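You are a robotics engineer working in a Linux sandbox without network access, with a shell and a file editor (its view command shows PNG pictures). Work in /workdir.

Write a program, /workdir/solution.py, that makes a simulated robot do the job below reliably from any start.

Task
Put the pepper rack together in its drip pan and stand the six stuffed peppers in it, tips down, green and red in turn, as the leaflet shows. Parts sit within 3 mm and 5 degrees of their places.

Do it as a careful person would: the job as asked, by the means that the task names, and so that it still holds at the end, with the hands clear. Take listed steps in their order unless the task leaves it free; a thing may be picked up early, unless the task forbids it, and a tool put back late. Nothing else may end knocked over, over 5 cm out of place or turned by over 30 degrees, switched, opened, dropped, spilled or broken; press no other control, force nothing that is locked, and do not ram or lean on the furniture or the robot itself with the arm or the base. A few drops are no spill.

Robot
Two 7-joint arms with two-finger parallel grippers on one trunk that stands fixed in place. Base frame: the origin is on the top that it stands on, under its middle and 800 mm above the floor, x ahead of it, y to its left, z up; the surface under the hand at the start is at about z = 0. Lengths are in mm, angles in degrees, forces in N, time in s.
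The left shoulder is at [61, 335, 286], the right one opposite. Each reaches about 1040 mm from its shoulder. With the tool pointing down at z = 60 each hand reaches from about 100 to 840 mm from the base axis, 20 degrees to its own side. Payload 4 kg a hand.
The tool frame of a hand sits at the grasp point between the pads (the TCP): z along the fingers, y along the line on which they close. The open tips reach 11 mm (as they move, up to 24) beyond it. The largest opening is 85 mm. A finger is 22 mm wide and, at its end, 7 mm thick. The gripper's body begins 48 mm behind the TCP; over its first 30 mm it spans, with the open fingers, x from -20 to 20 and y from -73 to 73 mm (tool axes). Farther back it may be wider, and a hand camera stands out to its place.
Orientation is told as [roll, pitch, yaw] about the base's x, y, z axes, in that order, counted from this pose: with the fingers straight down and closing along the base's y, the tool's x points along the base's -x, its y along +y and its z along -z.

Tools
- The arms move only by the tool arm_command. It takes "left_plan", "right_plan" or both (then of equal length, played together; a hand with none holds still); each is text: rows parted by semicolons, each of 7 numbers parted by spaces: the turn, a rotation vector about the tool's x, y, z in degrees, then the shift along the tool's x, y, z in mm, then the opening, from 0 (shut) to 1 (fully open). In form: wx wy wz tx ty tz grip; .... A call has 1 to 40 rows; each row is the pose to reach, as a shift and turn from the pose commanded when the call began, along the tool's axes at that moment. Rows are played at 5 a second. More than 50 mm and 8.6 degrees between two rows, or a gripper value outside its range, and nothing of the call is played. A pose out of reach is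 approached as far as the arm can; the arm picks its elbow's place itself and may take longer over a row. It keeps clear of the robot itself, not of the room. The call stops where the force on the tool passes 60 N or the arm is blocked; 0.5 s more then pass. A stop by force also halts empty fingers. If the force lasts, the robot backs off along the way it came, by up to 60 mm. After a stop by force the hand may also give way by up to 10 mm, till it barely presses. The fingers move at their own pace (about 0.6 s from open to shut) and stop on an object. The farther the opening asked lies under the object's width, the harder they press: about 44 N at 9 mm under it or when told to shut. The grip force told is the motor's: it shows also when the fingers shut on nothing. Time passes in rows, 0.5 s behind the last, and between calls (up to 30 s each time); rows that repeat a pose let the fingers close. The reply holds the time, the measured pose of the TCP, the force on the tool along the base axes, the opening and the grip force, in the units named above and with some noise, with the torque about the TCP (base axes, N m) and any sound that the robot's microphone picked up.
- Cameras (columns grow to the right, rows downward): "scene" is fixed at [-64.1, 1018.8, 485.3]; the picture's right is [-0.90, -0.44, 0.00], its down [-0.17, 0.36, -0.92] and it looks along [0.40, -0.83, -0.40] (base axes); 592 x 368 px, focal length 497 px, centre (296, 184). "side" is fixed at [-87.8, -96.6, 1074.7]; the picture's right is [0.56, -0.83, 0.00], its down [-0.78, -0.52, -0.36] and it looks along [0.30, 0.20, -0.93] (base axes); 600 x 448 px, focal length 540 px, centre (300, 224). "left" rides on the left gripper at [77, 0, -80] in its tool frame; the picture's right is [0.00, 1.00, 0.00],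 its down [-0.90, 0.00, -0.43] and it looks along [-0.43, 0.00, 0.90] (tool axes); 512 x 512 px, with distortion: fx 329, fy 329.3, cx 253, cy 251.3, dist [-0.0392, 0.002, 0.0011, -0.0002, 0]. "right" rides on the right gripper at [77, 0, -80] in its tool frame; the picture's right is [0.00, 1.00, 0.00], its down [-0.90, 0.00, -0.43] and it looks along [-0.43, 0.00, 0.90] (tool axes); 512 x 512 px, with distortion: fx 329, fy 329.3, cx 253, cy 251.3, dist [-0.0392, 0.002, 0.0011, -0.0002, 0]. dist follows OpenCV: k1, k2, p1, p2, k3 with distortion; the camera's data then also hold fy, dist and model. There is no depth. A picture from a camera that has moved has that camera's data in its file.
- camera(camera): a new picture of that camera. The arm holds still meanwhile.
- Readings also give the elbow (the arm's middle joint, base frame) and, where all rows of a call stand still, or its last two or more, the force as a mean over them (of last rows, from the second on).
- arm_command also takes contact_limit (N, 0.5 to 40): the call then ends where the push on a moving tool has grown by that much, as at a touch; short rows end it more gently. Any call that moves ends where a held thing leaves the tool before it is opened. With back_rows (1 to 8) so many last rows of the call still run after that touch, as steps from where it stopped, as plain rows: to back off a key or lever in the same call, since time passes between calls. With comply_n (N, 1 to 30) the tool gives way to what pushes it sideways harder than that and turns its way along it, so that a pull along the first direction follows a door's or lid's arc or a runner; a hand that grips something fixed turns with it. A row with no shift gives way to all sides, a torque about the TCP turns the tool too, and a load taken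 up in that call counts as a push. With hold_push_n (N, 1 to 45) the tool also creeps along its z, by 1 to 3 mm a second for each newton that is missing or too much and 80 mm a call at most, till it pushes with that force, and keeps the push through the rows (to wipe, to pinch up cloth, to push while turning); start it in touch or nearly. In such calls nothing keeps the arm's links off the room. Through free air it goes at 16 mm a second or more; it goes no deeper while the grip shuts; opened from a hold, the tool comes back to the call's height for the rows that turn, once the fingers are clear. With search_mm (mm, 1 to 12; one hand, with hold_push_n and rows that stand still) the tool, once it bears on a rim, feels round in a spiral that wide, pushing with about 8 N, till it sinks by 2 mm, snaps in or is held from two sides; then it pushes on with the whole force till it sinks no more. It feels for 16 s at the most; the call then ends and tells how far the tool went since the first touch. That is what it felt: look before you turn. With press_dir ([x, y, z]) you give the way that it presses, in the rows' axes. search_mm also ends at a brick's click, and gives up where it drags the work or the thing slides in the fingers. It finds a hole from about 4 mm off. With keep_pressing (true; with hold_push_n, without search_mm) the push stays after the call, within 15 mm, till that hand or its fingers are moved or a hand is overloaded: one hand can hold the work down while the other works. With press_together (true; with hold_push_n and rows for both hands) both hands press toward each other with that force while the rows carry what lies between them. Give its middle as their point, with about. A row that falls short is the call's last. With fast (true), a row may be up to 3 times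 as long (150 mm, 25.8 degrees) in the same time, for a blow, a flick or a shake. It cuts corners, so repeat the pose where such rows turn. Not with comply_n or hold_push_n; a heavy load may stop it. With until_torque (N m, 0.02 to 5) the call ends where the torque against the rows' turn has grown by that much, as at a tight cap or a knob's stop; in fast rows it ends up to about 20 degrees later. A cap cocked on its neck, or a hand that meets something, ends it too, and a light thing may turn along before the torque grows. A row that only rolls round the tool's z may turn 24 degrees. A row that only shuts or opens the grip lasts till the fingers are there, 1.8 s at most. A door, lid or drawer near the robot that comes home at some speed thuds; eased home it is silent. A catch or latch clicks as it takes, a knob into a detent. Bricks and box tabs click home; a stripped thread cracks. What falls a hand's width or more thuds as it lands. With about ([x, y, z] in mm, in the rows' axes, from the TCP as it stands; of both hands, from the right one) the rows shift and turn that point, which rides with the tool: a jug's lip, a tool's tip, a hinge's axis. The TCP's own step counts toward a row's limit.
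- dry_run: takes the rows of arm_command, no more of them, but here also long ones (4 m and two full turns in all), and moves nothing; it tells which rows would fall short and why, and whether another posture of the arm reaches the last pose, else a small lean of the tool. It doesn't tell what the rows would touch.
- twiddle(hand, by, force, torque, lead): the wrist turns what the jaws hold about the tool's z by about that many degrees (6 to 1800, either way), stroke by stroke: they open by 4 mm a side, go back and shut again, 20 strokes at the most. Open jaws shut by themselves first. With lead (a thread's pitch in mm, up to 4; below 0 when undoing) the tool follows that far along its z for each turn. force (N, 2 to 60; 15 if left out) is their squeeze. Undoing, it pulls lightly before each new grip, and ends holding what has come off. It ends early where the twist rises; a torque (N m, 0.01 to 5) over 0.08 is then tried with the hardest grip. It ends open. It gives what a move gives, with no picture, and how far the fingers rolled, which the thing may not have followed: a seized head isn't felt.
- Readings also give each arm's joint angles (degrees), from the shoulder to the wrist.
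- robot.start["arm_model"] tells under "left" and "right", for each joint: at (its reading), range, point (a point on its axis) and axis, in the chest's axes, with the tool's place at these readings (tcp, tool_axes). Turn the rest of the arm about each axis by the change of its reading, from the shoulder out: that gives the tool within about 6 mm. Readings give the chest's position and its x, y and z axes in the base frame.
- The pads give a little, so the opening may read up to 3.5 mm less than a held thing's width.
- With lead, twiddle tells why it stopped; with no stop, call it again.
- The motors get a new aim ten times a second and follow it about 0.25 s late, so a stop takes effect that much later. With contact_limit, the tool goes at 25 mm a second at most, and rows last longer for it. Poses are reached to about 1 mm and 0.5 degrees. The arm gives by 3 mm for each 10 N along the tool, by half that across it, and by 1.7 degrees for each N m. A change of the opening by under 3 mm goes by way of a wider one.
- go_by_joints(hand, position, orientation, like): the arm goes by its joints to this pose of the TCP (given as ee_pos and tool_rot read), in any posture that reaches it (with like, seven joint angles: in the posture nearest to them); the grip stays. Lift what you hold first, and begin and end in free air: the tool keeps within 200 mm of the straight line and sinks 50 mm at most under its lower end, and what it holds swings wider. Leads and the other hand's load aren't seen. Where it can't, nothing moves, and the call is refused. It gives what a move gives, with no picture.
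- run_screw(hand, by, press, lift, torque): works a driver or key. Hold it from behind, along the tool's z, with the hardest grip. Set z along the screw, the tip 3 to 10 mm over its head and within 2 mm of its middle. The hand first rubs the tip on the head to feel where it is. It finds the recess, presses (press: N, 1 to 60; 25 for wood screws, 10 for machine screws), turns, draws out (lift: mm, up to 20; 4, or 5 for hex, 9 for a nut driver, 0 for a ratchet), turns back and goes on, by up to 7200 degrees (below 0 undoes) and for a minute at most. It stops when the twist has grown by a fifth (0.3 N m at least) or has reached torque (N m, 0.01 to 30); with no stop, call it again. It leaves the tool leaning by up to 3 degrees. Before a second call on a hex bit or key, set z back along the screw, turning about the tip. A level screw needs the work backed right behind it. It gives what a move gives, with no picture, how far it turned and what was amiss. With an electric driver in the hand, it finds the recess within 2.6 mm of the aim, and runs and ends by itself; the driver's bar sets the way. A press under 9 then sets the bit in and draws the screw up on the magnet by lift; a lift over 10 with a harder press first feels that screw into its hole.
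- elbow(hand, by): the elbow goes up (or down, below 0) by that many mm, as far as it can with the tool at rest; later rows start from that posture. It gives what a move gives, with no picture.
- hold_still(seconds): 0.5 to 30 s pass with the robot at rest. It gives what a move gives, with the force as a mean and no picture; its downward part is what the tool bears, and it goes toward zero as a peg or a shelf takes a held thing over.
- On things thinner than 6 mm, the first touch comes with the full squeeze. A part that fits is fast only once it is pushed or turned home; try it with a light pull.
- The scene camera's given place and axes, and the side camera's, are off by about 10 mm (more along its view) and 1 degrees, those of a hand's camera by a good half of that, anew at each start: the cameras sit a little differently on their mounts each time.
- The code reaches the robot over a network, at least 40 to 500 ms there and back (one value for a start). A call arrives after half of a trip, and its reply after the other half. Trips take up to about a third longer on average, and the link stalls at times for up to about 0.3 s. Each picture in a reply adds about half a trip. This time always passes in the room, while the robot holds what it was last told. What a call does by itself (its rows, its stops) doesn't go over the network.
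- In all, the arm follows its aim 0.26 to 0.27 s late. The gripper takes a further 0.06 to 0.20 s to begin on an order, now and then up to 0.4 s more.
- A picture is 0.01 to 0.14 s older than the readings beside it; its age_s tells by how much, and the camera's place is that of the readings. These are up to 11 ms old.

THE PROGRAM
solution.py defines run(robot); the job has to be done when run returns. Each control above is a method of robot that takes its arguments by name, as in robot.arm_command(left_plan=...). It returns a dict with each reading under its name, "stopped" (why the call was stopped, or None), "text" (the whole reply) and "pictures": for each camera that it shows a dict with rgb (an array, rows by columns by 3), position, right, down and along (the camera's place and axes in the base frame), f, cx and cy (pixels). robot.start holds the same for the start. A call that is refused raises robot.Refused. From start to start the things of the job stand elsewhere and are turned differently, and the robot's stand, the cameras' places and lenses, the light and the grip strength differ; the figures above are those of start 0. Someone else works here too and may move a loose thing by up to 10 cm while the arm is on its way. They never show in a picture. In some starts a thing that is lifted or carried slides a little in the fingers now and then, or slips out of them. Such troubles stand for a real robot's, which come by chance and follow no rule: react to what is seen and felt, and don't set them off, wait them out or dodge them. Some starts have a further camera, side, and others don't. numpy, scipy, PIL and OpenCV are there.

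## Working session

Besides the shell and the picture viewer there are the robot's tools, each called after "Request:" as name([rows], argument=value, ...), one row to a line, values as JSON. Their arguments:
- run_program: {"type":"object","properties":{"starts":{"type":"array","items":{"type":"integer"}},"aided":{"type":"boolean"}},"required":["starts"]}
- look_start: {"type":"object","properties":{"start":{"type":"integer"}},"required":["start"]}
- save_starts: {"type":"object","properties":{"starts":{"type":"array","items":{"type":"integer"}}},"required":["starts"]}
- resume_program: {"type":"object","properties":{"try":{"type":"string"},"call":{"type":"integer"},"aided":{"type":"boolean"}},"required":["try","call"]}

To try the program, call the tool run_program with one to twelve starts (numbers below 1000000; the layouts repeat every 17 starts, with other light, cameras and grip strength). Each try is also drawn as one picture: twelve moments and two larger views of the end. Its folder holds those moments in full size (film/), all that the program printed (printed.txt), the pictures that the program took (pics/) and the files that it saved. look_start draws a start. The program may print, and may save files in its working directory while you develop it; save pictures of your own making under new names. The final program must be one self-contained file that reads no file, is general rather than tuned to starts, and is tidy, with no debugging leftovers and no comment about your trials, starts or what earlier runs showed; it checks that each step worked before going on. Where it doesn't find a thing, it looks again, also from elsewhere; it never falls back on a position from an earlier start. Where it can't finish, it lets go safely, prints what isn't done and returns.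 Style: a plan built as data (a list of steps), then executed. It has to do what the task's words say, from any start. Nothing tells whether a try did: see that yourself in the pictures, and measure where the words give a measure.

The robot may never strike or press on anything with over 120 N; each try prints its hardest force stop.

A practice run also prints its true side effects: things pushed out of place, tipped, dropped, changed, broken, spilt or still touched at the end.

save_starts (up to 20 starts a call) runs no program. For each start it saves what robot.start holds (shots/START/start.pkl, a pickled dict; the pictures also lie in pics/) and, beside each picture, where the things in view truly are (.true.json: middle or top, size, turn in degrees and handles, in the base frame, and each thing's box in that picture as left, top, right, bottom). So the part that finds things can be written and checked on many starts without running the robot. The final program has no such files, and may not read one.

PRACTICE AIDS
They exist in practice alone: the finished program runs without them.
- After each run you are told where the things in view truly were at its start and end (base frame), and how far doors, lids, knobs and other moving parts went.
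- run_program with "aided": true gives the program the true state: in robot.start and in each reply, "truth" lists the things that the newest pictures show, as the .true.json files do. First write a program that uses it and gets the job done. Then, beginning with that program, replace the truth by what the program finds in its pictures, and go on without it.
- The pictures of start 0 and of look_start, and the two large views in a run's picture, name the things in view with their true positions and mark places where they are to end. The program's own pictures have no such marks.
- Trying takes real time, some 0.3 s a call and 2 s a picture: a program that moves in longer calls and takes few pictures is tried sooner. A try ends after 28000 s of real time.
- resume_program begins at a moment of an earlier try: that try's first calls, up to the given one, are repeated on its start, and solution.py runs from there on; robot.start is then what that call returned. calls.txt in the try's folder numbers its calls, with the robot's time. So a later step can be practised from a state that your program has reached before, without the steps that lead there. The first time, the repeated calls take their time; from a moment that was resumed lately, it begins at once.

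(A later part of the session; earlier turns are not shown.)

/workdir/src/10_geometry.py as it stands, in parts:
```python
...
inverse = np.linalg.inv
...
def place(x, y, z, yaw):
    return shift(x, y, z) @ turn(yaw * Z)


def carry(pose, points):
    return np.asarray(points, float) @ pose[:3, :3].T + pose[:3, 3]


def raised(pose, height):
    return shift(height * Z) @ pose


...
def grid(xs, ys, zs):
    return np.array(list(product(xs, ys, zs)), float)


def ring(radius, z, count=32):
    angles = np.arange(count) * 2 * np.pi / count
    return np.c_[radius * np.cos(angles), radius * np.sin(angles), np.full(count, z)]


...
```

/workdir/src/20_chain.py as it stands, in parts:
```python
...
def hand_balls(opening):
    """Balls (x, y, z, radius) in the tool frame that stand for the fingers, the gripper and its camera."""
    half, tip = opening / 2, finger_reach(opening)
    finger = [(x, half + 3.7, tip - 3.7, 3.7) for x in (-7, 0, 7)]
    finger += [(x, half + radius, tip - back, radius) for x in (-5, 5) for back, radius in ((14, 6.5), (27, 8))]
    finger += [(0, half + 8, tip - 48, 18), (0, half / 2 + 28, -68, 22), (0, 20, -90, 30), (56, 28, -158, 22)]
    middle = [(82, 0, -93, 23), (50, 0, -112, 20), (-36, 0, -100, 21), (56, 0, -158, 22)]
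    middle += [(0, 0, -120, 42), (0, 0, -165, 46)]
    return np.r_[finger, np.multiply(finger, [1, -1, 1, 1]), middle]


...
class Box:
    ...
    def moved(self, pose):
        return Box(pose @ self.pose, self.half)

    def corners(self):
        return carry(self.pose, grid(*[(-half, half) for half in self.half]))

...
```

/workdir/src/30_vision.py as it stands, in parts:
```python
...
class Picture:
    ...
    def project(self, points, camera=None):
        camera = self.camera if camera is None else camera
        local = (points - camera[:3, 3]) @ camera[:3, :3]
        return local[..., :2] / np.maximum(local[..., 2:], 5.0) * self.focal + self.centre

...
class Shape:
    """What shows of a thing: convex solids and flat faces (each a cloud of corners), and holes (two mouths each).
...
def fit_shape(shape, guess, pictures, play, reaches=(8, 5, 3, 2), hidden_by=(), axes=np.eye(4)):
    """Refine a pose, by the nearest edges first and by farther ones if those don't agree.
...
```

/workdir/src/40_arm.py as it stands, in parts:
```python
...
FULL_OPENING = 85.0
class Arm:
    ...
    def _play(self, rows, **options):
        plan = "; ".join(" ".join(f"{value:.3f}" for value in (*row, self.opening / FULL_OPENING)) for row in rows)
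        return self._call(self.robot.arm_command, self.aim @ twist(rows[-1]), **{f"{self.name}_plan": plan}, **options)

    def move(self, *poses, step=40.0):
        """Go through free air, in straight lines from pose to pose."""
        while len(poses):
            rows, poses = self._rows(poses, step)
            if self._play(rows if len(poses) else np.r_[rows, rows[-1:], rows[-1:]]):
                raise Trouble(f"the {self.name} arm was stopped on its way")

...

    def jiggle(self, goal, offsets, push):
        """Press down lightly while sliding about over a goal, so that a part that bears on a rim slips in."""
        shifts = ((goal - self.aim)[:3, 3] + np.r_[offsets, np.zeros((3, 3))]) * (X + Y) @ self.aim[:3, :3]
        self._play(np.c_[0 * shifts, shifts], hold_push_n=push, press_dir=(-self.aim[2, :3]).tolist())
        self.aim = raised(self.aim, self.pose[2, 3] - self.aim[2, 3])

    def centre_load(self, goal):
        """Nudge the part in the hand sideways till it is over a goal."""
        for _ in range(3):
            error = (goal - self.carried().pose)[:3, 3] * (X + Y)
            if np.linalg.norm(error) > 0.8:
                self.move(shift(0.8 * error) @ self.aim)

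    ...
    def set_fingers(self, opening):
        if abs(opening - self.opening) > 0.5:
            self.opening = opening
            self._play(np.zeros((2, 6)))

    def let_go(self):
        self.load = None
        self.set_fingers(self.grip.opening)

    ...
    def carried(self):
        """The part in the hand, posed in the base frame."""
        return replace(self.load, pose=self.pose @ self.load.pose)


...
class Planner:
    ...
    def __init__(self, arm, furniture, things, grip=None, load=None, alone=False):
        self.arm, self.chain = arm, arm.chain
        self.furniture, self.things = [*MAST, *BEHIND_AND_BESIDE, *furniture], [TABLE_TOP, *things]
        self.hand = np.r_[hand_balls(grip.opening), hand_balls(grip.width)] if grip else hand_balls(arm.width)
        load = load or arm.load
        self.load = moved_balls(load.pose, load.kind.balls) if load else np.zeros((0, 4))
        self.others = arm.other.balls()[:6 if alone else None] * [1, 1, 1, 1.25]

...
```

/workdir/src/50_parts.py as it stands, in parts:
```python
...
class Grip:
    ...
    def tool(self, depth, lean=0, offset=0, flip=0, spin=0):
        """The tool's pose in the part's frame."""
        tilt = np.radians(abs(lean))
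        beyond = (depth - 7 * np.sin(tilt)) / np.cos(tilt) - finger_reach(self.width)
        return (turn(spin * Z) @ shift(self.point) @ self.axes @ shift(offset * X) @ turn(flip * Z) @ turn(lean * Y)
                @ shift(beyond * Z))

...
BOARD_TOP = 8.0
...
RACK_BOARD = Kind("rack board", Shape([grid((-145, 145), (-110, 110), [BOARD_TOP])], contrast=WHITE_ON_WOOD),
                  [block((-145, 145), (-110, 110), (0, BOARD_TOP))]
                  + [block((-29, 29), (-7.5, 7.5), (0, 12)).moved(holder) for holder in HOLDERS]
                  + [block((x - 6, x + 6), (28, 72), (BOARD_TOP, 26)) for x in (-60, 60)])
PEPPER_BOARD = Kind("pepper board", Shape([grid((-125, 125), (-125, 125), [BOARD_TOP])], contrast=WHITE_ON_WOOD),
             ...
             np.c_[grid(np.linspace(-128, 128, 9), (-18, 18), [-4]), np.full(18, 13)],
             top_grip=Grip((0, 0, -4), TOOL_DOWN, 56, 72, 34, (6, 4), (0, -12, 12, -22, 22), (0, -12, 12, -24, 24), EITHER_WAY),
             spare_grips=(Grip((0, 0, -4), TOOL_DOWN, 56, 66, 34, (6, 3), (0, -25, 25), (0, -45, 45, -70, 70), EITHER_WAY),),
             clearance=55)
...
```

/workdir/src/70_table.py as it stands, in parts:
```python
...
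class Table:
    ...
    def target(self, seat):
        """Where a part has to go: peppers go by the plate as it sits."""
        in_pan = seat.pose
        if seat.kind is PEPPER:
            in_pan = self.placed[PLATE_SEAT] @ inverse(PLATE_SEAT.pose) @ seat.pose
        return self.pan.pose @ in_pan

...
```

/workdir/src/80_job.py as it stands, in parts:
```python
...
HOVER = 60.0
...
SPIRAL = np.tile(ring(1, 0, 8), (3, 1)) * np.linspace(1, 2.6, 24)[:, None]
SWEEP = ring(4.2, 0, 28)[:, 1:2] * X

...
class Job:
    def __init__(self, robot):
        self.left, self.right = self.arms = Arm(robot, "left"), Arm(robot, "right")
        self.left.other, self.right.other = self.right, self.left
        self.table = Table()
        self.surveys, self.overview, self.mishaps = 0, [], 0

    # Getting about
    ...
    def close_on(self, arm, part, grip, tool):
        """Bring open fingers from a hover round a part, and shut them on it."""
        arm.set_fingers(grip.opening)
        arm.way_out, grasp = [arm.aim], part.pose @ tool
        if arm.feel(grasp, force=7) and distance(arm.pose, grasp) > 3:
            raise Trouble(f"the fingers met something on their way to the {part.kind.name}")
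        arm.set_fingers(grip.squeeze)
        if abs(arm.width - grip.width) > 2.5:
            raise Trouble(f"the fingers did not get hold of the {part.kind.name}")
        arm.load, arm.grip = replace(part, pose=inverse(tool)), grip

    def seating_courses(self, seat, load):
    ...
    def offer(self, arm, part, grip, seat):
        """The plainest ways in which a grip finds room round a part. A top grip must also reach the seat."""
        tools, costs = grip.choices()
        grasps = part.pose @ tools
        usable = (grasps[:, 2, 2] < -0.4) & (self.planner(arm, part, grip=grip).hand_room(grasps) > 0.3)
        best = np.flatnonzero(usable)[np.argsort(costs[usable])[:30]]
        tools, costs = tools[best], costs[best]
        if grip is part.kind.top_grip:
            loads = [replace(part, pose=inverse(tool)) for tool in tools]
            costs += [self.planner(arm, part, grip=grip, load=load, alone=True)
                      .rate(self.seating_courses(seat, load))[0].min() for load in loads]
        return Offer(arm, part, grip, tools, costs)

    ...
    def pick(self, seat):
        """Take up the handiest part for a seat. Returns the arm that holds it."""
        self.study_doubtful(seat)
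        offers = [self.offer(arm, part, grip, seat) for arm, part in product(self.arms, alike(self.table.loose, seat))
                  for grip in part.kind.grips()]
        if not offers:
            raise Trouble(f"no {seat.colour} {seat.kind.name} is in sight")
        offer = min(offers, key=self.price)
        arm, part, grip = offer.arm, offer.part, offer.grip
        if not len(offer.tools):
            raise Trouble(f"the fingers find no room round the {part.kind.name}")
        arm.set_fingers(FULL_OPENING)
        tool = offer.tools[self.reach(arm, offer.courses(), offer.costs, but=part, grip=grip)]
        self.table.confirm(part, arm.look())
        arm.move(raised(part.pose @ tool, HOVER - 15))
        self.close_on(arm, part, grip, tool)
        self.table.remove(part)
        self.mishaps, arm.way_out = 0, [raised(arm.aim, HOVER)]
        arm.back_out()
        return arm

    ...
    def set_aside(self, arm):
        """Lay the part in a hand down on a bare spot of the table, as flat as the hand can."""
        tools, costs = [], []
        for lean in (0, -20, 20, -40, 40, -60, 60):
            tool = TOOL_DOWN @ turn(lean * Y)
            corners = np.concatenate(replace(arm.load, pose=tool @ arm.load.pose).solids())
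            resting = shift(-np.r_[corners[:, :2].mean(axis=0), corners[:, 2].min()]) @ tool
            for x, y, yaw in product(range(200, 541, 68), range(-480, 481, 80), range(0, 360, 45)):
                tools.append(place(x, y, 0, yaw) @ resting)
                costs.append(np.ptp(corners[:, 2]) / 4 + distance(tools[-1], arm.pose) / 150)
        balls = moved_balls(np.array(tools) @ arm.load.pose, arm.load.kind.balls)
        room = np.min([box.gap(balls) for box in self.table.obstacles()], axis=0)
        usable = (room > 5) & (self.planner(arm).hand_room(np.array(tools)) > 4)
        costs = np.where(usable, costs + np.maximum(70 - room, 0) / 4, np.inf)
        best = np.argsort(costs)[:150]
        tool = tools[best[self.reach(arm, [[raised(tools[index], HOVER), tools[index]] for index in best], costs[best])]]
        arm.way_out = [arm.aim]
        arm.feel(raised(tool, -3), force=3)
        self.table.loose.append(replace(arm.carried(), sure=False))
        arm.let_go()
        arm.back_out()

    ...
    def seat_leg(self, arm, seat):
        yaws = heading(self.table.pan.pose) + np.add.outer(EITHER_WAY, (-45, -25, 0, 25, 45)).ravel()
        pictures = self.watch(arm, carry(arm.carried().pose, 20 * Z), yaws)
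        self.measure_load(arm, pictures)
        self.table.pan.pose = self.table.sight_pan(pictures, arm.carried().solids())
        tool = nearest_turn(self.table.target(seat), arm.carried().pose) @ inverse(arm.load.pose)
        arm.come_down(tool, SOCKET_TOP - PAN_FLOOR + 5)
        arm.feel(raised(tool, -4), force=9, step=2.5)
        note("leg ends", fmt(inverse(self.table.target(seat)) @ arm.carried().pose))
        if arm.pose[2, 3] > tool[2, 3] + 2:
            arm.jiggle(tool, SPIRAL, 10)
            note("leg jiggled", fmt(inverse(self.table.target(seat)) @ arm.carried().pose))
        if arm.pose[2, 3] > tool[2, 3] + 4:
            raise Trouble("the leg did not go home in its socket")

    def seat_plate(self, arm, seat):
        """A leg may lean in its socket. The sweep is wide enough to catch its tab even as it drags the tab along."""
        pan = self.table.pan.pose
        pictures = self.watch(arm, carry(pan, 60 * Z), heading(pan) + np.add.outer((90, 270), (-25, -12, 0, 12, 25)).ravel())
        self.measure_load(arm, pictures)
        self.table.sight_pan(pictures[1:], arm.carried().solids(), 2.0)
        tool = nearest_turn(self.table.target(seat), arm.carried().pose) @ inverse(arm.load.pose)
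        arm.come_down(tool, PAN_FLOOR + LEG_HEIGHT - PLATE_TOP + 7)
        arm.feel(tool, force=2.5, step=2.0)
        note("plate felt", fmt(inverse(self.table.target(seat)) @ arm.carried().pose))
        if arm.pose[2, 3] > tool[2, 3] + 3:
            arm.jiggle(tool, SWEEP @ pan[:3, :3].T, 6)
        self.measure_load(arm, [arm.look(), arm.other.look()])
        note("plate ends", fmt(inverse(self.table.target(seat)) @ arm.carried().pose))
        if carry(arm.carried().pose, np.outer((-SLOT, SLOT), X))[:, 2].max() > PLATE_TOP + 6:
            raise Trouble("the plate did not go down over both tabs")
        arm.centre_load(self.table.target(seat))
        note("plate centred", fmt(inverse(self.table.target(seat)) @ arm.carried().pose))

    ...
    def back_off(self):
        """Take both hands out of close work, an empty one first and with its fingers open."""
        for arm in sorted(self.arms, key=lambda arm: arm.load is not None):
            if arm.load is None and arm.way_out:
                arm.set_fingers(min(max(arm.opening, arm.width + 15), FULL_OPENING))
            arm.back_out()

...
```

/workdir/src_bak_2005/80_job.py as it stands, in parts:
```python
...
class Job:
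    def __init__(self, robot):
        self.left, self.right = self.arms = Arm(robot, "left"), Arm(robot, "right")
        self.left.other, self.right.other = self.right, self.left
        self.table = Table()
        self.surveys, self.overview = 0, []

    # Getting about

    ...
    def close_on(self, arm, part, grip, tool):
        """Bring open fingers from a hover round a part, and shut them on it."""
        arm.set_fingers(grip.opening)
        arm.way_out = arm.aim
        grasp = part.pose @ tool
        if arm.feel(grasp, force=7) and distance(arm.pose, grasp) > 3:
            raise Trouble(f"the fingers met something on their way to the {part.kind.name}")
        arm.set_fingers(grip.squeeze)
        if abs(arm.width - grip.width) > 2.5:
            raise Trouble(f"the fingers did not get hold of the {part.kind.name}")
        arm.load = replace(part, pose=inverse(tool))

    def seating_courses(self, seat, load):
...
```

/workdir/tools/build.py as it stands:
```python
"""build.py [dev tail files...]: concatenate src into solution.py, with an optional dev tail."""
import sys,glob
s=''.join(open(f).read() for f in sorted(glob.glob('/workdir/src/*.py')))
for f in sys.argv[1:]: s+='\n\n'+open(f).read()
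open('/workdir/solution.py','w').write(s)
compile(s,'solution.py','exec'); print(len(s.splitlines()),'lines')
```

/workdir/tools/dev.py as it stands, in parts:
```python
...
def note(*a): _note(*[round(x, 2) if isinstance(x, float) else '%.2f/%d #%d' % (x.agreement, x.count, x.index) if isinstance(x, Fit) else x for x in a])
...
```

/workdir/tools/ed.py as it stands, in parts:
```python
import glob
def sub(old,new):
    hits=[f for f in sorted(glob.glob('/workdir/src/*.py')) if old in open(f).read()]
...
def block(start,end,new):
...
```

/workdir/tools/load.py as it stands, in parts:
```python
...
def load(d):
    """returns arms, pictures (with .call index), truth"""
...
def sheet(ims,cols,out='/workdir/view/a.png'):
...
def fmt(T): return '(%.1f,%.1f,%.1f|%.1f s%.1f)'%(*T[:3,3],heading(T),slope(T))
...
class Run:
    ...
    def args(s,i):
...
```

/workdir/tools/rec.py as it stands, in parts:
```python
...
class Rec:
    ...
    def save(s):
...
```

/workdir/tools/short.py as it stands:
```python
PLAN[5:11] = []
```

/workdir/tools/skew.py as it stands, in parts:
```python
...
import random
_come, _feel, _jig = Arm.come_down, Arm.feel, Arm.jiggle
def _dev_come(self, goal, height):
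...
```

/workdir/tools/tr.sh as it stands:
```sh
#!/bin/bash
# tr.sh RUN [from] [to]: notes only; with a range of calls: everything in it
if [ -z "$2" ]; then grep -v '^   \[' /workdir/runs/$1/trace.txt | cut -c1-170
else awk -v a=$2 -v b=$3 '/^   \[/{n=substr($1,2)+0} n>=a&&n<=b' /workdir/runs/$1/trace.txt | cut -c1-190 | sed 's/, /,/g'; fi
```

View /workdir/view/a.png

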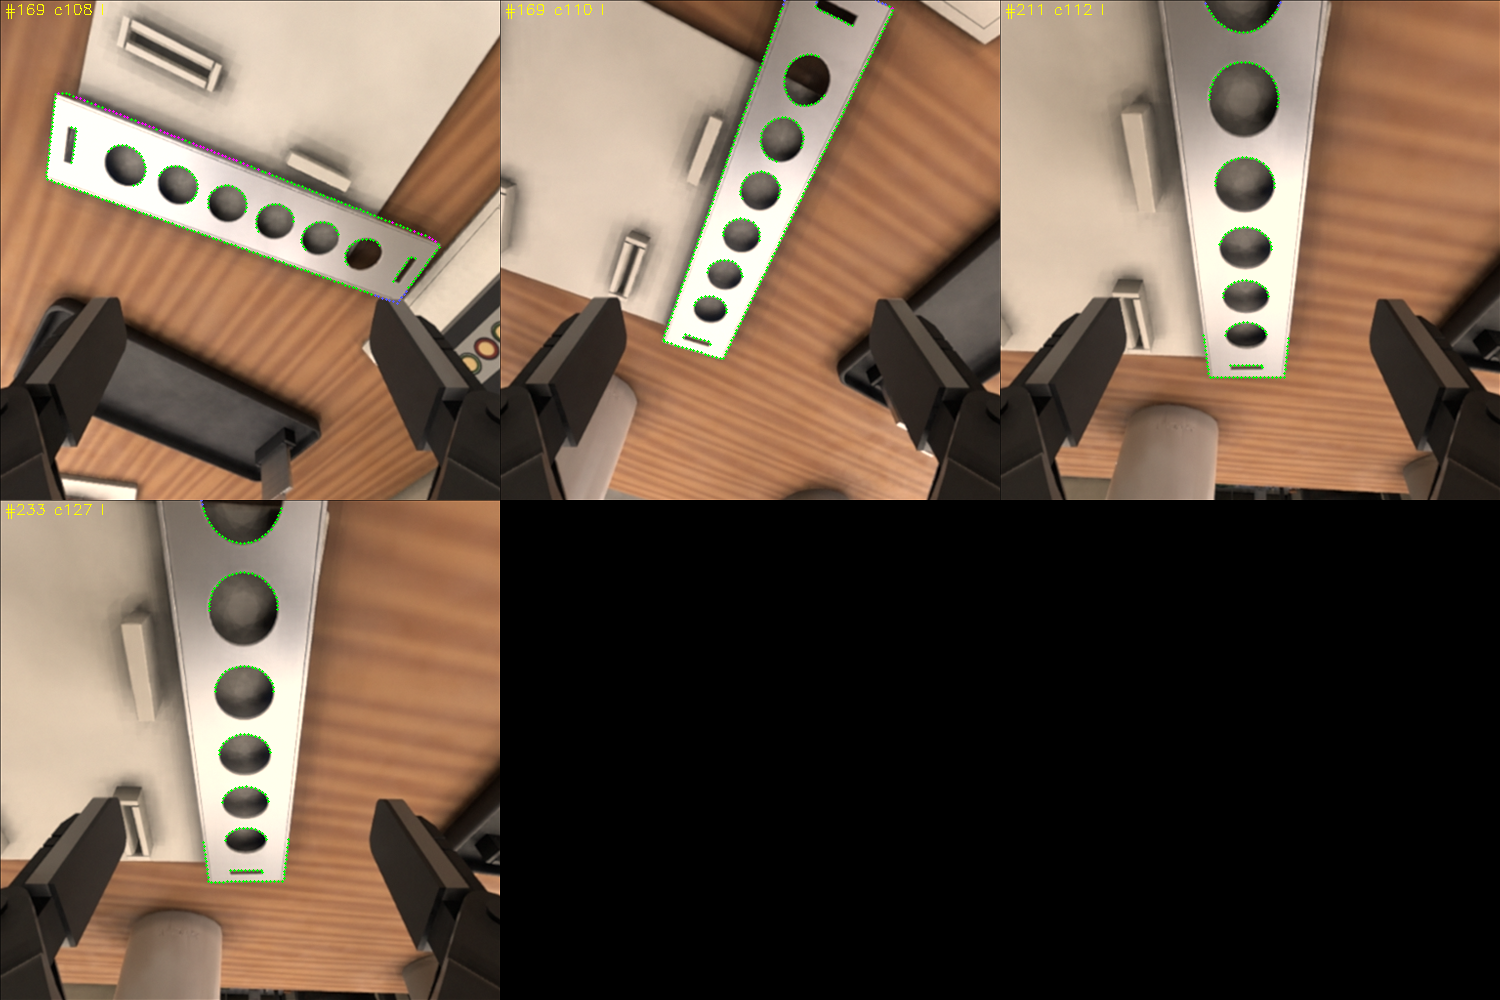

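```bash
cd /workdir; cat > tools/t.py <<'EOF'
exec(open('tools/load.py').read())
r=Run('017_start41'); r.args(169)
board=place(298,409,0,-85)
ims=[]
for c in (108,110,112):
    p=r.P[c]; im=cv2.resize(np.clip(p.rgb,0,255).astype(np.uint8),None,fx=1.5,fy=1.5,interpolation=cv2.INTER_CUBIC)
    for b in RACK_BOARD.boxes:
        for B in (board,):
            px=(p.project(b.moved(B).corners())+.5)*1.5-.5
            for i in range(8):
                for j in (1,2,4):
                    if i&j==0: cv2.line(im,tuple(int(v) for v in px[i]),tuple(int(v) for v in px[i|j]),(0,0,255),1)
    ims.append(im)
sheet(ims[:2],2)
EOF
python3 tools/t.py
```

```text
(no output)
```

View /workdir/view/a.png

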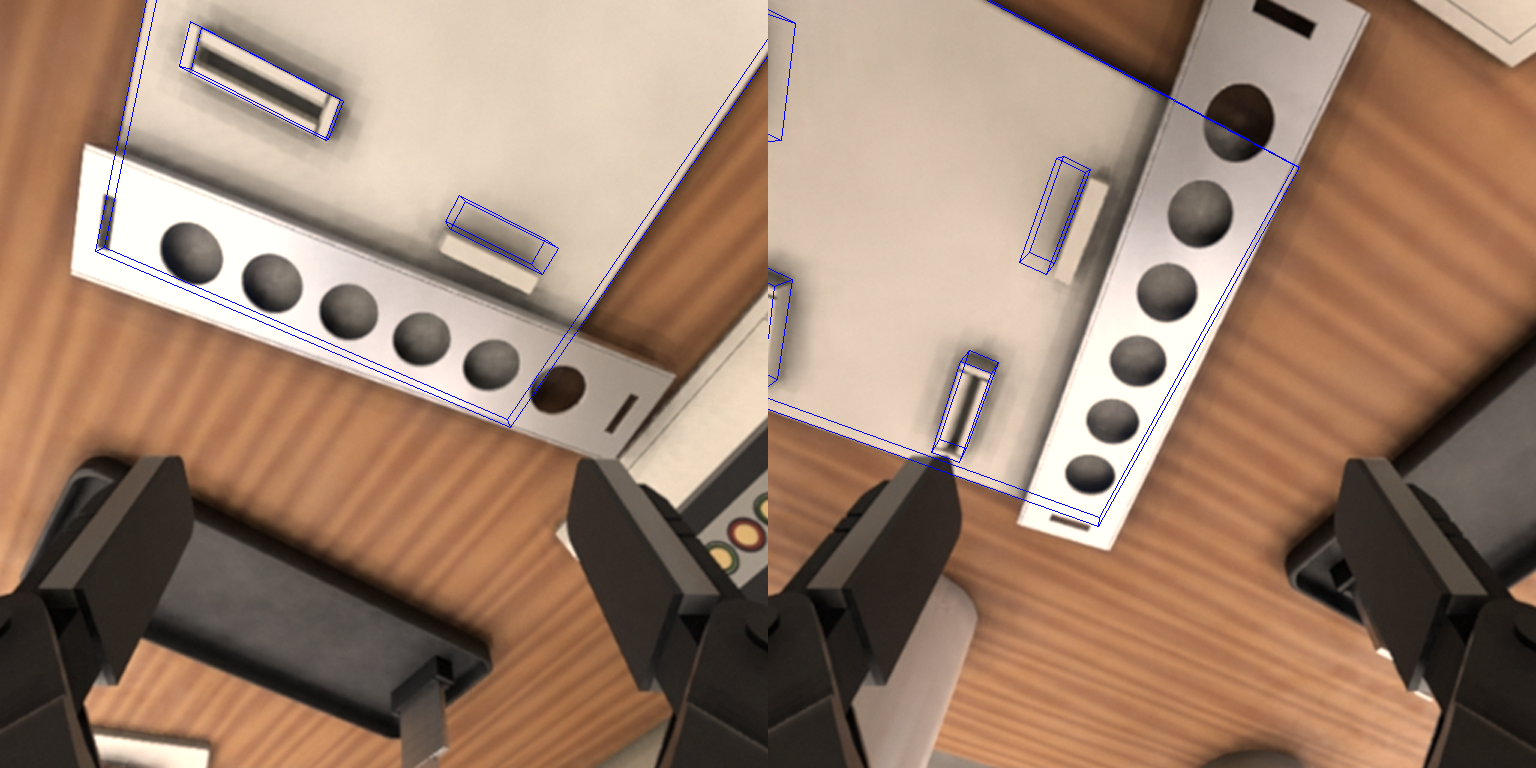

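```bash
cd /workdir; cat > tools/t.py <<'EOF'
exec(open('tools/load.py').read())
from scipy.optimize import least_squares
r=Run('017_start41'); r.args(169)
board=place(298,409,0,-85); P=[r.P[108],r.P[110],r.P[112]]
sh=lambda x,w,l,h:Shape([grid((x-w,x+w),(50-l,50+l),[h])])
for h in (14,18,22,26):
    f=fit_shape(Shape([grid((66,74),(30,70),[h])],contrast=np.array([-.3,-.3,-.3])),board,P,(0,0,0,4,4,6),(6,4,3,2)); print(h,fmt(inverse(board)@f.pose),f.agreement,f.count)
for a,b in (((531,293),(341,182)),((440,251),(302,283))):
    res=least_squares(lambda x:np.r_[P[0].project(carry(board,x))-np.array(a)/1.5,P[1].project(carry(board,x))-np.array(b)/1.5],[70,50,20]); print(res.x,res.fun)
EOF
python3 tools/t.py; awk '/== lay the plate/{c++} c==1' runs/017_start44/trace.txt | head -12 | cut -c1-190
```

```text
14 (2.0,1.3,11.1|-0.0 s0.0) 0.8880597014925373 134
18 (2.0,1.3,7.2|-0.0 s0.0) 0.8814814814814815 135
22 (2.0,1.3,3.2|-0.0 s0.0) 0.8805970149253731 134
26 (2.0,1.3,-0.8|-0.0 s0.0) 0.8805970149253731 134
[75.44 72.75 24.53] [-0.42  0.37 -0.38 -0.34]
[76.06 28.42 25.21] [-0.4   0.38 -0.41 -0.39]
== lay the plate over the tabs
   [56] t127 left rows9 [305.5, 56.0, 79.7] [0.2, 0.0, -7.1] w 85.3 0.2 F [-0.2, 0.3, -0.2]  
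   [57] pic left
confirm plate (305.6,55.4,12.5|172.9 s0.0) -> (305.7,55.6,11.9|172.9 s0.2) 1.00/194 #64
   [58] t128 left rows3 [304.9, 55.8, 65.2] [0.2, 0.1, -7.2] w 85.3 0.1 F [0.2, -0.8, 0.2]  
   [59] t129 left rows2 [304.9, 55.8, 65.2] [0.2, 0.0, -7.1] w 72.4 0.0 F [0.5, 1.1, -0.9]  
   [60] t132 left rows12 feel [306.0, 55.4, 27.2] [-0.1, -0.5, -7.1] w 72.4 0.2 F [0.8, 0.1, 1.4] stopped in row 12 (left hand): the force on the tool changed by as much as was asked; the co
!! the fingers met something on their way to the plate
   [61] t134 left rows2 [306.0, 55.7, 26.2] [0.0, -0.5, -7.1] w 85.5 0.1 F [0.5, -0.4, -0.2]  
   [62] t135 left rows5 [306.5, 56.0, 65.2] [0.1, 0.1, -7.1] w 85.5 0.0 F [-0.5, 0.5, -0.3]  
   [63] t138 right JOINTS [300.0, -234.6, 380.9] [0.2, 15.4, 150.0] w 85.4 0.0 F [-1.0, 0.7, 0.2]  
   [65] pic right
```

```bash
cd /workdir; python3 - <<'EOF'
import pickle
from PIL import Image
import numpy as np
st,log=pickle.load(open('/workdir/runs/017_start44/log.pkl','rb'))
print(log[59][2]['text'][-900:]); print(log[59][1])
ims=[log[56][2]['pictures']['left']['rgb']]
for c in (59,):
    p=log[c][2].get('pictures',{}); print(list(p))
    ims+=[v['rgb'] for k,v in p.items() if k=='left']
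Image.fromarray(np.hstack(ims)).resize((len(ims)*700,700)).save('view/a.png')
EOF
grep -A9 '== lay the plate' runs/013_start44/trace.txt | cut -c1-150;  awk '/== lay the plate/{c++} c==2' runs/017_start44/trace.txt | head -9 | cut -c1-150
```

```text
e_s: 132.5
left_ee_pos: [306.0, 55.4, 27.2]
left_tool_rot: [-0.1, -0.5, -7.1]
left_ft_force: [0.8, 0.1, 1.4]
left_wrist_torque: [-0.07, 0.03, 0.02]
left_width: 72.4
left_finger_force: 0.2
left_joint angles: [35.1, 37.6, -18.0, 121.3, 27.6, 24.6, 112.2]
left_elbow: [272.6, 187.3, 623.3]
right_ee_pos: [259.8, -396.5, 301.5]
right_tool_rot: [0.2, -0.1, 134.8]
right_ft_force: [1.1, -0.8, 0.4]
right_wrist_torque: [-0.02, -0.01, 0.02]
right_width: 85.4
right_finger_force: 0.0
right_joint angles: [-6.2, -13.0, 9.5, 118.6, 2.3, 74.4, -30.3]
right_elbow: [-35.6, -326.4, 695.1]
left joints allow a turn about the tool's z of: [100.0, -360.0]
chest position: [-0.1, -0.0, 285.7]
chest axes: [[1.0, 0.0, 0.0], [0.0, 1.0, 0.0], [0.0, 0.0, 1.0]]
stopped in row 12 (left hand): the force on the tool changed by as much as was asked; the commanded pose now lies on the row's line, as far along as the tool got
{'left_plan': '0.014 -0.012 -0.002 -0.047 -0.012 3.726 0.847; 0.028 -0.024 -0.003 -0.093 -0.025 7.452 0.847; 0.042 -0.036 -0.005 -0.140 -0.037 11.178 0.847; 0.056 -0.048 -0.006 -0.187 -0.049 14.904 0.847; 0.070 -0.060 -0.008 -0.233 -0.061 18.630 0.847; 0.084 -0.072 -0.009 -0.280 -0.074 22.356 0.847; 0.097 -0.084 -0.011 -0.327 -0.086 26.082 0.847; 0.111 -0.096 -0.013 -0.373 -0.098 29.808 0.847; 0.125 -0.108 -0.014 -0.420 -0.110 33.534 0.847; 0.139 -0.120 -0.016 -0.466 -0.123 37.260 0.847; 0.153 -0.132 -0.017 -0.513 -0.135 40.985 0.847; 0.167 -0.144 -0.019 -0.560 -0.147 44.711 0.847', 'contact_limit': 7}
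[]
== lay the plate over the tabs
   [95] t208 left rows9 [308.2, 55.8, 83.2] [-0.2, 12.0, -7.3] w 85.3 0.1 F [0.5, -1.1, 0.4]  
   [96] pic left
confirm plate (305.9,55.2,13.0|172.8 s0.0) -> (306.1,56.0,12.4|172.8 s0.1) 1.00/241 #73
   [97] t210 left rows3 [308.4, 55.6, 67.3] [-0.2, 12.0, -7.3] w 85.3 0.1 F [0.8, -0.8, -0.3]  
   [98] t211 left rows2 [308.5, 55.6, 67.3] [-0.2, 12.0, -7.3] w 72.5 0.0 F [0.4, -1.0, -0.2]  
   [99] t214 left rows12 feel [309.6, 55.8, 21.5] [-0.2, 12.0, -7.3] w 72.5 0.0 F [-0.2, -0.1, 0.1]  
   [100] t215 left rows2 [310.0, 55.0, 21.9] [-0.1, 11.9, -7.4] w 55.9 40.2 F [0.1, 1.5, 1.9]  
   [101] t217 left rows7 [309.5, 54.9, 81.7] [-0.2, 12.0, -7.3] w 55.9 40.1 F [-0.4, -0.2, -1.8]  
   [102] t221 left rows14 [484.0, -88.8, 126.1] [-0.1, 11.9, 59.2] w 55.9 39.6 F [0.8, 0.8, -2.9]  
== lay the plate over the tabs
   [72] t168 left rows10 [268.5, 17.4, 78.8] [1.4, 0.5, -8.3] w 85.5 0.1 F [-0.9, 0.7, 0.0]  
   [73] pic left
confirm plate (269.2,17.3,12.1|171.9 s1.4) -> (268.9,17.2,11.9|171.8 s0.3) 1.00/199 #86
   [74] t169 left rows3 [268.7, 17.3, 65.2] [0.3, -0.1, -8.3] w 85.5 0.0 F [0.6, 0.4, 0.7]  
   [75] t170 left rows2 [268.8, 17.2, 65.2] [0.3, -0.1, -8.3] w 72.5 0.0 F [0.3, -0.3, -0.3]  
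   [76] t174 left rows12 feel [269.5, 17.4, 20.8] [0.3, -0.1, -8.3] w 72.5 0.0 F [-0.1, 0.3, -0.5]  
   [77] t175 left rows2 [269.5, 17.5, 20.7] [0.3, -0.1, -8.3] w 56.1 39.8 F [0.4, 0.0, 0.0]  
   [78] t177 left rows7 [269.0, 18.1, 81.5] [0.3, 0.0, -8.3] w 56.1 39.8 F [0.2, -0.5, -1.9]  
```

View /workdir/view/a.png

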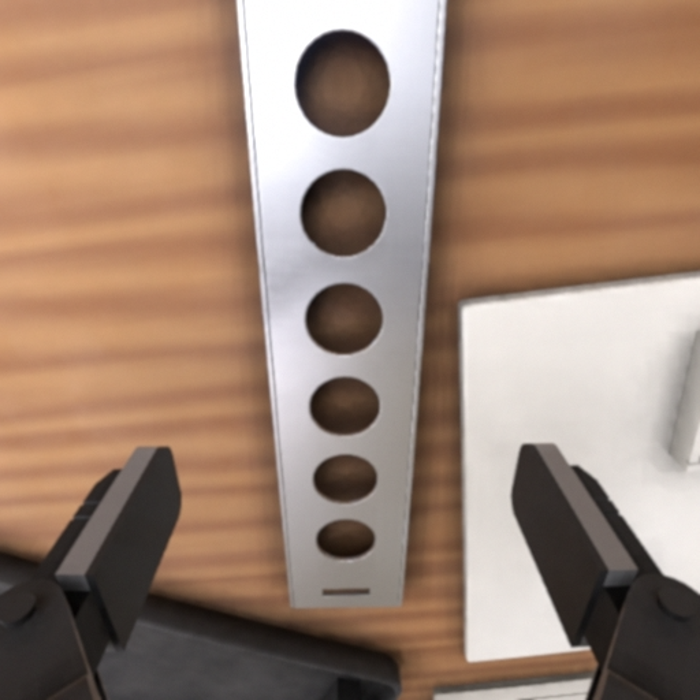

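```bash
cd /workdir; cat > /tmp/e.py <<'EOF'
exec(open('tools/ed.py').read())
sub('[block((x - 6, x + 6), (28, 72), (BOARD_TOP, 26)) for x in (-60, 60)]','[block((x - 5, x + 5), (27, 73), (BOARD_TOP, 26)) for x in (-72, 72)]')
sub('''    finger = [(x, half + 3.7, tip - 3.7, 3.7) for x in (-7, 0, 7)]
''','''    finger = [(x, half + 3.7, tip - 3.7, 3.7) for x in (-7, 0, 7)] + [(x, half + 3.7, tip - 1, 1) for x in (-10, 10)]
''')
sub('(depth - 7 * np.sin(tilt))','(depth - 10 * np.sin(tilt))')
sub('np.r_[hand_balls(grip.opening), hand_balls(grip.width)]','np.r_[hand_balls(grip.opening + 4), hand_balls(grip.width)]')
sub('TOOL_DOWN, 56, 72, 34, (6, 4), (0, -12, 12, -22, 22)','TOOL_DOWN, 56, 68, 34, (12, 9, 6, 4), (0, -12, 12, -22, 22)')
sub('TOOL_DOWN, 56, 66, 34, (6, 3)','TOOL_DOWN, 56, 63, 34, (6, 3, 1)')
block('''    def jiggle(self, goal, offsets, push):''','''    def centre_load(self, goal):''','''    def work_in(self, goal, figure, push):
        """While a part bears on a rim above its goal, press it down lightly and slide it along ever wider figures."""
        for size in (1, 1.5, 2):
            if self.pose[2, 3] > goal[2, 3] + 2.5:
                shifts = ((goal - self.aim)[:3, 3] + np.r_[size * figure, np.zeros((3, 3))]) * (X + Y) @ self.aim[:3, :3]
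                self._play(np.c_[0 * shifts, shifts], hold_push_n=push, press_dir=(-self.aim[2, :3]).tolist())
                self.aim = raised(self.aim, self.pose[2, 3] - self.aim[2, 3])
                note("worked in", size, (self.pose - goal)[:3, 3])

''')
sub('''        if arm.pose[2, 3] > tool[2, 3] + 2:
            arm.jiggle(tool, SPIRAL, 10)
            note("leg jiggled", fmt(inverse(self.table.target(seat)) @ arm.carried().pose))
''','''        arm.work_in(tool, SPIRAL, 10)
''')
sub('''        if arm.pose[2, 3] > tool[2, 3] + 3:
            arm.jiggle(tool, SWEEP @ pan[:3, :3].T, 6)
''','''        arm.work_in(tool, SWEEP @ pan[:3, :3].T, 5)
''')
sub('SWEEP = ring(4.2, 0, 28)','SWEEP = ring(4.5, 0, 28)')
sub('''        self.surveys, self.overview, self.mishaps = 0, [], 0
''','''        self.surveys, self.overview = 0, []
        self.mishaps, self.tried_grasps = 0, []
''')
sub('''        grasps = part.pose @ tools
''','''        grasps = part.pose @ tools
        for tried in self.tried_grasps:
            costs += 10 * np.exp(-np.linalg.norm((grasps - tried)[:, :3, 3], axis=1) / 8)
''')
sub('''        """The plainest ways in which a grip finds room round a part. A top grip must also reach the seat."""''',
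    '''        """The plainest new ways in which a grip finds room round a part. A top grip must also reach the seat."""''')
sub('''        arm.move(raised(part.pose @ tool, HOVER - 15))
''','''        self.tried_grasps.append(part.pose @ tool)
        arm.move(raised(part.pose @ tool, HOVER - 15))
''')
sub('''        arm.way_out, grasp = [arm.aim], part.pose @ tool
''','''        arm.grip, arm.way_out, grasp = grip, [arm.aim], part.pose @ tool
''')
sub('''        arm.load, arm.grip = replace(part, pose=inverse(tool)), grip
''','''        arm.load = replace(part, pose=inverse(tool))
''')
sub('''                arm.set_fingers(min(max(arm.opening, arm.width + 15), FULL_OPENING))
''','''                arm.let_go()
''')
EOF
python3 /tmp/e.py; sed -i 's/Arm.jiggle/Arm.work_in/g' tools/skew.py; python3 tools/build.py tools/short.py tools/rec.py tools/dev.py tools/skew.py
```

```text
1898 lines
```

Request:
run_program(starts=[41,49,50,51,52,53], aided=true)

```text
start 41: the program ran to its end; ended at 435 s after 153 calls; force stops 0; side effects: none; picture: runs/018_start41/film.png
truly, at the start (base frame, mm): drip pan middle [371.0, 71.0, 10.0], turned -5.0 degrees; rack leg middle [233.0, 453.0, 44.0], turned -85.0 degrees; rack leg middle [243.0, 354.0, 44.0], turned -85.0 degrees; holed rack plate middle [214.0, 202.0, 6.0], turned 175.0 degrees; green stuffed pepper middle [229.0, -208.0, 24.0], turned -73.0 degrees; red stuffed pepper middle [251.0, -280.0, 24.0], turned -73.0 degrees; green stuffed pepper middle [361.0, -247.0, 24.0], turned -73.0 degrees; red stuffed pepper middle [273.0, -352.0, 24.0], turned -73.0 degrees; green stuffed pepper middle [383.0, -319.0, 24.0], turned -73.0 degrees; red stuffed pepper middle [340.0, -175.0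, 24.0], turned -73.0 degrees; pepper board middle [311.0, -265.0, 6.0], turned -73.0 degrees; leaflet middle [553.0, 436.0, 133.0], turned -90.0 degrees
truly, at the end (base frame, mm): drip pan middle [371.0, 71.0, 10.0], turned -5.0 degrees; rack leg middle [496.0, 61.0, 40.0], turned 175.0 degrees; rack leg middle [158.0, 338.0, 6.0], turned -175.0 degrees; holed rack plate middle [214.0, 202.0, 6.0], turned 175.0 degrees; green stuffed pepper middle [229.0, -208.0, 24.0], turned -73.0 degrees; red stuffed pepper middle [251.0, -280.0, 24.0], turned -73.0 degrees; green stuffed pepper middle [361.0, -247.0, 24.0], turned -73.0 degrees; red stuffed pepper middle [273.0, -352.0, 24.0], turned -73.0 degrees; green stuffed pepper middle [383.0, -319.0, 24.0], turned -73.0 degrees; red stuffed pepper middle [340.0, -175.0, 24.0], turned -73.0 degrees; leaflet middle [553.0, 436.0, 133.0], turned -90.0 degrees; rack board middle [298.0, 409.0, 13.0], turned -85.0 degrees; pepper board middle [311.0, -265.0, 6.0], turned -73.0 degrees
stand leg 1 in its socket: the leg slipped out of the left hand
stand leg 2 in its socket: no  leg is in sight
stand leg 2 in its socket: the leg slipped out of the left hand
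stand leg 2 in its socket: the fingers did not get hold of the leg
stand leg 2 in its socket: the fingers find no room round the leg
stand leg 2 in its socket: the fingers find no room round the leg
not done: stand leg 2 in its socket
not done: lay the plate over the tabs

start 49: the program ran to its end; ended at 168 s after 80 calls; force stops 0; side effects: none; picture: runs/018_start49/film.png
truly, at the start (base frame, mm): drip pan middle [328.0, -40.0, 10.0], turned 94.0 degrees; rack leg middle [290.0, 347.0, 44.0], turned -90.0 degrees; rack leg middle [291.0, 247.0, 44.0], turned -90.0 degrees; holed rack plate middle [400.0, 298.0, 22.0], turned -90.0 degrees; green stuffed pepper middle [237.0, -299.0, 24.0], turned -89.0 degrees; red stuffed pepper middle [238.0, -374.0, 24.0], turned -89.0 degrees; green stuffed pepper middle [353.0, -372.0, 24.0], turned -89.0 degrees; red stuffed pepper middle [239.0, -449.0, 24.0], turned -89.0 degrees; green stuffed pepper middle [354.0, -447.0, 24.0], turned -89.0 degrees; red stuffed pepper middle [352.0, -297.0, 24.0], turned -89.0 degrees; pepper board middle [300.0, -376.0, 6.0], turned -89.0 degrees; leaflet middle [591.0, 297.0, 133.0], turned -93.0 degrees
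truly, at the end (base frame, mm): drip pan middle [328.0, -40.0, 10.0], turned 94.0 degrees; rack leg middle [319.0, 86.0, 40.0], turned -86.0 degrees; rack leg middle [338.0, -165.0, 40.0], turned -86.0 degrees; holed rack plate middle [329.0, -40.0, 56.0], turned -86.0 degrees; green stuffed pepper middle [237.0, -299.0, 24.0], turned -89.0 degrees; red stuffed pepper middle [238.0, -374.0, 24.0], turned -89.0 degrees; green stuffed pepper middle [353.0, -372.0, 24.0], turned -89.0 degrees; red stuffed pepper middle [239.0, -449.0, 24.0], turned -89.0 degrees; green stuffed pepper middle [354.0, -447.0, 24.0], turned -89.0 degrees; red stuffed pepper middle [352.0, -297.0, 24.0], turned -89.0 degrees; pepper board middle [300.0, -376.0, 6.0], turned -89.0 degrees; rack board middle [350.0, 297.0, 13.0], turned -90.0 degrees; leaflet middle [591.0, 297.0, 133.0], turned -93.0 degrees

start 50: the program ran to its end; ended at 209 s after 86 calls; force stops 0; side effects: none; picture: runs/018_start50/film.png
truly, at the start (base frame, mm): drip pan middle [414.0, 76.0, 10.0], turned 169.0 degrees; rack leg middle [322.0, 498.0, 44.0], turned -99.0 degrees; rack leg middle [307.0, 399.0, 44.0], turned -99.0 degrees; holed rack plate middle [423.0, 431.0, 22.0], turned -99.0 degrees; green stuffed pepper middle [279.0, -167.0, 24.0], turned -78.0 degrees; red stuffed pepper middle [294.0, -240.0, 24.0], turned -78.0 degrees; green stuffed pepper middle [407.0, -217.0, 24.0], turned -78.0 degrees; red stuffed pepper middle [310.0, -314.0, 24.0], turned -78.0 degrees; green stuffed pepper middle [422.0, -290.0, 24.0], turned -78.0 degrees; red stuffed pepper middle [391.0, -143.0, 24.0], turned -78.0 degrees; pepper board middle [356.0, -231.0, 6.0], turned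 -78.0 degrees; rack board middle [374.0, 439.0, 13.0], turned -99.0 degrees; leaflet middle [626.0, 465.0, 133.0], turned -90.0 degrees
truly, at the end (base frame, mm): drip pan middle [414.0, 76.0, 10.0], turned 169.0 degrees; rack leg middle [537.0, 52.0, 40.0], turned 169.0 degrees; rack leg middle [291.0, 101.0, 40.0], turned 169.0 degrees; holed rack plate middle [414.0, 76.0, 56.0], turned 169.0 degrees; green stuffed pepper middle [279.0, -167.0, 24.0], turned -78.0 degrees; red stuffed pepper middle [294.0, -240.0, 24.0], turned -78.0 degrees; green stuffed pepper middle [407.0, -217.0, 24.0], turned -78.0 degrees; red stuffed pepper middle [310.0, -314.0, 24.0], turned -78.0 degrees; green stuffed pepper middle [422.0, -290.0, 24.0], turned -78.0 degrees; red stuffed pepper middle [391.0, -143.0, 24.0], turned -78.0 degrees; rack board middle [374.0, 439.0, 13.0], turned -99.0 degrees; pepper board middle [356.0, -231.0, 6.0], turned -78.0 degrees; leaflet middle [626.0, 465.0, 133.0], turned -90.0 degrees

start 51: the program ran to its end; ended at 208 s after 88 calls; force stops 0; side effects: none; picture: runs/018_start51/film.png
truly, at the start (base frame, mm): drip pan middle [294.0, 104.0, 10.0], turned -157.0 degrees; rack leg middle [193.0, 507.0, 44.0], turned -78.0 degrees; rack leg middle [213.0, 409.0, 44.0], turned -78.0 degrees; holed rack plate middle [311.0, 481.0, 22.0], turned -78.0 degrees; green stuffed pepper middle [270.0, -148.0, 24.0], turned -101.0 degrees; red stuffed pepper middle [256.0, -222.0, 24.0], turned -101.0 degrees; green stuffed pepper middle [369.0, -244.0, 24.0], turned -101.0 degrees; red stuffed pepper middle [242.0, -296.0, 24.0], turned -101.0 degrees; green stuffed pepper middle [355.0, -317.0, 24.0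], turned -101.0 degrees; red stuffed pepper middle [383.0, -170.0, 24.0], turned -101.0 degrees; pepper board middle [316.0, -237.0, 6.0], turned -101.0 degrees; leaflet middle [519.0, 463.0, 133.0], turned -90.0 degrees; rack board middle [262.0, 471.0, 13.0], turned -78.0 degrees
truly, at the end (base frame, mm): drip pan middle [294.0, 104.0, 10.0], turned -157.0 degrees; rack leg middle [410.0, 153.0, 40.0], turned -157.0 degrees; rack leg middle [178.0, 56.0, 40.0], turned -158.0 degrees; holed rack plate middle [294.0, 105.0, 56.0], turned -158.0 degrees; green stuffed pepper middle [270.0, -148.0, 24.0], turned -101.0 degrees; red stuffed pepper middle [256.0, -222.0, 24.0], turned -101.0 degrees; green stuffed pepper middle [369.0, -244.0, 24.0], turned -101.0 degrees; red stuffed pepper middle [242.0, -296.0, 24.0], turned -101.0 degrees; green stuffed pepper middle [355.0, -317.0, 24.0], turned -101.0 degrees; red stuffed pepper middle [383.0, -170.0, 24.0], turned -101.0 degrees; leaflet middle [519.0, 463.0, 133.0], turned -90.0 degrees; rack board middle [262.0, 471.0, 13.0], turned -78.0 degrees; pepper board middle [316.0, -237.0, 6.0], turned -101.0 degrees

start 52: the program ran to its end; ended at 239 s after 87 calls; force stops 0; side effects: none; picture: runs/018_start52/film.png
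truly, at the start (base frame, mm): drip pan middle [354.0, 120.0, 10.0], turned 135.0 degrees; rack leg middle [334.0, 531.0, 44.0], turned -92.0 degrees; rack leg middle [331.0, 431.0, 44.0], turned -92.0 degrees; holed rack plate middle [442.0, 477.0, 22.0], turned -92.0 degrees; green stuffed pepper middle [365.0, -150.0, 24.0], turned -94.0 degrees; red stuffed pepper middle [360.0, -225.0, 24.0], turned -94.0 degrees; green stuffed pepper middle [474.0, -234.0, 24.0], turned -94.0 degrees; red stuffed pepper middle [354.0, -300.0, 24.0], turned -94.0 degrees; green stuffed pepper middle [468.0, -309.0, 24.0], turned -94.0 degrees; red stuffed pepper middle [480.0, -159.0, 24.0], turned -94.0 degrees; pepper board middle [421.0, -233.0, 6.0], turned -94.0 degrees
truly, at the end (base frame, mm): drip pan middle [353.0, 120.0, 10.0], turned 135.0 degrees; rack leg middle [442.0, 31.0, 40.0], turned 135.0 degrees; rack leg middle [264.0, 210.0, 40.0], turned -45.0 degrees; holed rack plate middle [354.0, 120.0, 56.0], turned -45.0 degrees; green stuffed pepper middle [365.0, -150.0, 24.0], turned -94.0 degrees; red stuffed pepper middle [360.0, -225.0, 24.0], turned -94.0 degrees; green stuffed pepper middle [474.0, -234.0, 24.0], turned -94.0 degrees; red stuffed pepper middle [354.0, -300.0, 24.0], turned -94.0 degrees; green stuffed pepper middle [468.0, -309.0, 24.0], turned -94.0 degrees; red stuffed pepper middle [480.0, -159.0, 24.0], turned -94.0 degrees; rack board middle [392.0, 479.0, 13.0], turned -92.0 degrees; pepper board middle [421.0, -233.0, 6.0], turned -94.0 degrees; leaflet middle [632.0, 483.0, 133.0], turned -87.0 degrees

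start 53: the program ran to its end; ended at 192 s after 85 calls; force stops 0; side effects: none; picture: runs/018_start53/film.png
truly, at the start (base frame, mm): drip pan middle [450.0, 89.0, 10.0], turned -176.0 degrees; rack leg middle [256.0, 475.0, 44.0], turned -86.0 degrees; rack leg middle [262.0, 376.0, 44.0], turned -86.0 degrees; holed rack plate middle [369.0, 432.0, 22.0], turned -86.0 degrees; green stuffed pepper middle [279.0, -185.0, 24.0], turned -113.0 degrees; red stuffed pepper middle [250.0, -254.0, 24.0], turned -113.0 degrees; green stuffed pepper middle [356.0, -299.0, 24.0], turned -113.0 degrees; red stuffed pepper middle [221.0, -323.0, 24.0], turned -113.0 degrees; green stuffed pepper middle [326.0, -368.0, 24.0], turned -113.0 degrees; red stuffed pepper middle [385.0, -230.0, 24.0], turned -113.0 degrees; pepper board middle [306.0, -282.0, 6.0], turned -113.0 degrees; leaflet middle [577.0, 416.0, 133.0], turned -90.0 degrees; rack board middle [319.0, 429.0, 13.0], turned -86.0 degrees
truly, at the end (base frame, mm): drip pan middle [450.0, 89.0, 10.0], turned -176.0 degrees; rack leg middle [576.0, 97.0, 40.0], turned -176.0 degrees; rack leg middle [325.0, 80.0, 40.0], turned 4.0 degrees; holed rack plate middle [451.0, 88.0, 56.0], turned -176.0 degrees; green stuffed pepper middle [279.0, -185.0, 24.0], turned -113.0 degrees; red stuffed pepper middle [250.0, -254.0, 24.0], turned -113.0 degrees; green stuffed pepper middle [356.0, -299.0, 24.0], turned -113.0 degrees; red stuffed pepper middle [221.0, -323.0, 24.0], turned -113.0 degrees; green stuffed pepper middle [326.0, -368.0, 24.0], turned -113.0 degrees; red stuffed pepper middle [385.0, -230.0, 24.0], turned -113.0 degrees; rack board middle [319.0, 429.0,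 13.0], turned -86.0 degrees; leaflet middle [577.0, 416.0, 133.0], turned -90.0 degrees; pepper board middle [306.0, -282.0, 6.0], turned -113.0 degrees
```

```bash
cd /workdir; for s in 49 50 51 52 53; do echo "#### $s"; tools/tr.sh 018_start$s | grep  '^!!\|^skew\|plate felt\|plate ends\|centred\|leg ends\|worked\|measure plate.* \(0\.9\|1\.0\)' | tr '\n' ';'; echo; done
```

```text
#### 49
skew [ 2.  -1.1];leg ends (-0.9,0.4,-0.8|180.0 s0.7);skew [ 2.2 -0.6];leg ends (-0.8,0.0,0.2|-180.0 s0.6);skew [ 2.3 -0.2];plate felt (-1.5,-3.2,14.2|0.3 s0.3);worked in 1 [-0.   0.6  0.1];plate ends (0.5,-1.1,0.3|0.1 s0.5);plate centred (-0.0,-0.8,0.0|-0.0 s0.5);measure plate (-0.2,-0.7,0.3|0.1 s0.2) 0.99/340 #69;
#### 50
skew [1.9 1.4];leg ends (-1.7,0.6,-2.2|-0.1 s0.4);skew [2.3 0.3];leg ends (-0.4,0.8,-1.0|-0.2 s0.2);skew [-0.  -2.3];plate felt (1.3,3.0,15.1|-179.7 s0.1);worked in 1 [1.8 0.2 0.3];plate ends (-2.0,0.6,0.2|-179.8 s0.3);plate centred (0.0,0.5,0.2|-179.7 s0.3);measure plate (0.4,0.4,0.3|0.4 s0.1) 1.00/364 #117;
#### 51
skew [-2.1  1. ];leg ends (0.9,0.8,-0.5|-179.6 s0.1);skew [-1.8 -1.4];leg ends (-0.4,1.1,0.0|-179.8 s0.5);skew [ 2.3 -0. ];plate felt (3.0,-1.5,16.5|-0.1 s0.3);worked in 1 [0.2 0.2 0.3];plate ends (1.5,-0.3,0.5|-0.1 s0.1);plate centred (-0.3,-0.1,0.6|-0.1 s0.0);measure plate (0.6,0.2,0.5|-0.1 s0.4) 1.00/342 #117;
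#### 52
skew [-1.7 -1.6];leg ends (0.6,0.4,-0.4|0.1 s0.6);skew [1.3 1.9];leg ends (-1.3,0.1,-0.4|-180.0 s0.0);skew [ 1.1 -2. ];plate felt (-2.3,1.1,16.2|-0.0 s0.1);worked in 1 [ 0.4  0.2 15.8];worked in 1.5 [ 0.2  0.3 -0.2];plate ends (-1.1,-0.1,-0.2|-0.0 s0.2);plate centred (-0.1,0.0,0.0|-0.0 s0.2);measure plate (-0.2,-0.2,0.3|-0.2 s0.3) 1.00/341 #117;
#### 53
skew [-1.4 -1.8];leg ends (0.2,0.5,0.6|0.3 s0.6);skew [0.9 2.1];leg ends (0.6,-0.4,-3.1|-179.9 s0.5);skew [-2.  -1.1];plate felt (-1.9,-0.9,0.3|0.2 s0.1);plate ends (-1.8,-0.9,0.3|0.2 s0.2);plate centred (0.3,-0.2,0.6|0.2 s0.3);measure plate (0.4,-0.4,0.1|0.3 s0.1) 1.00/337 #87;
```

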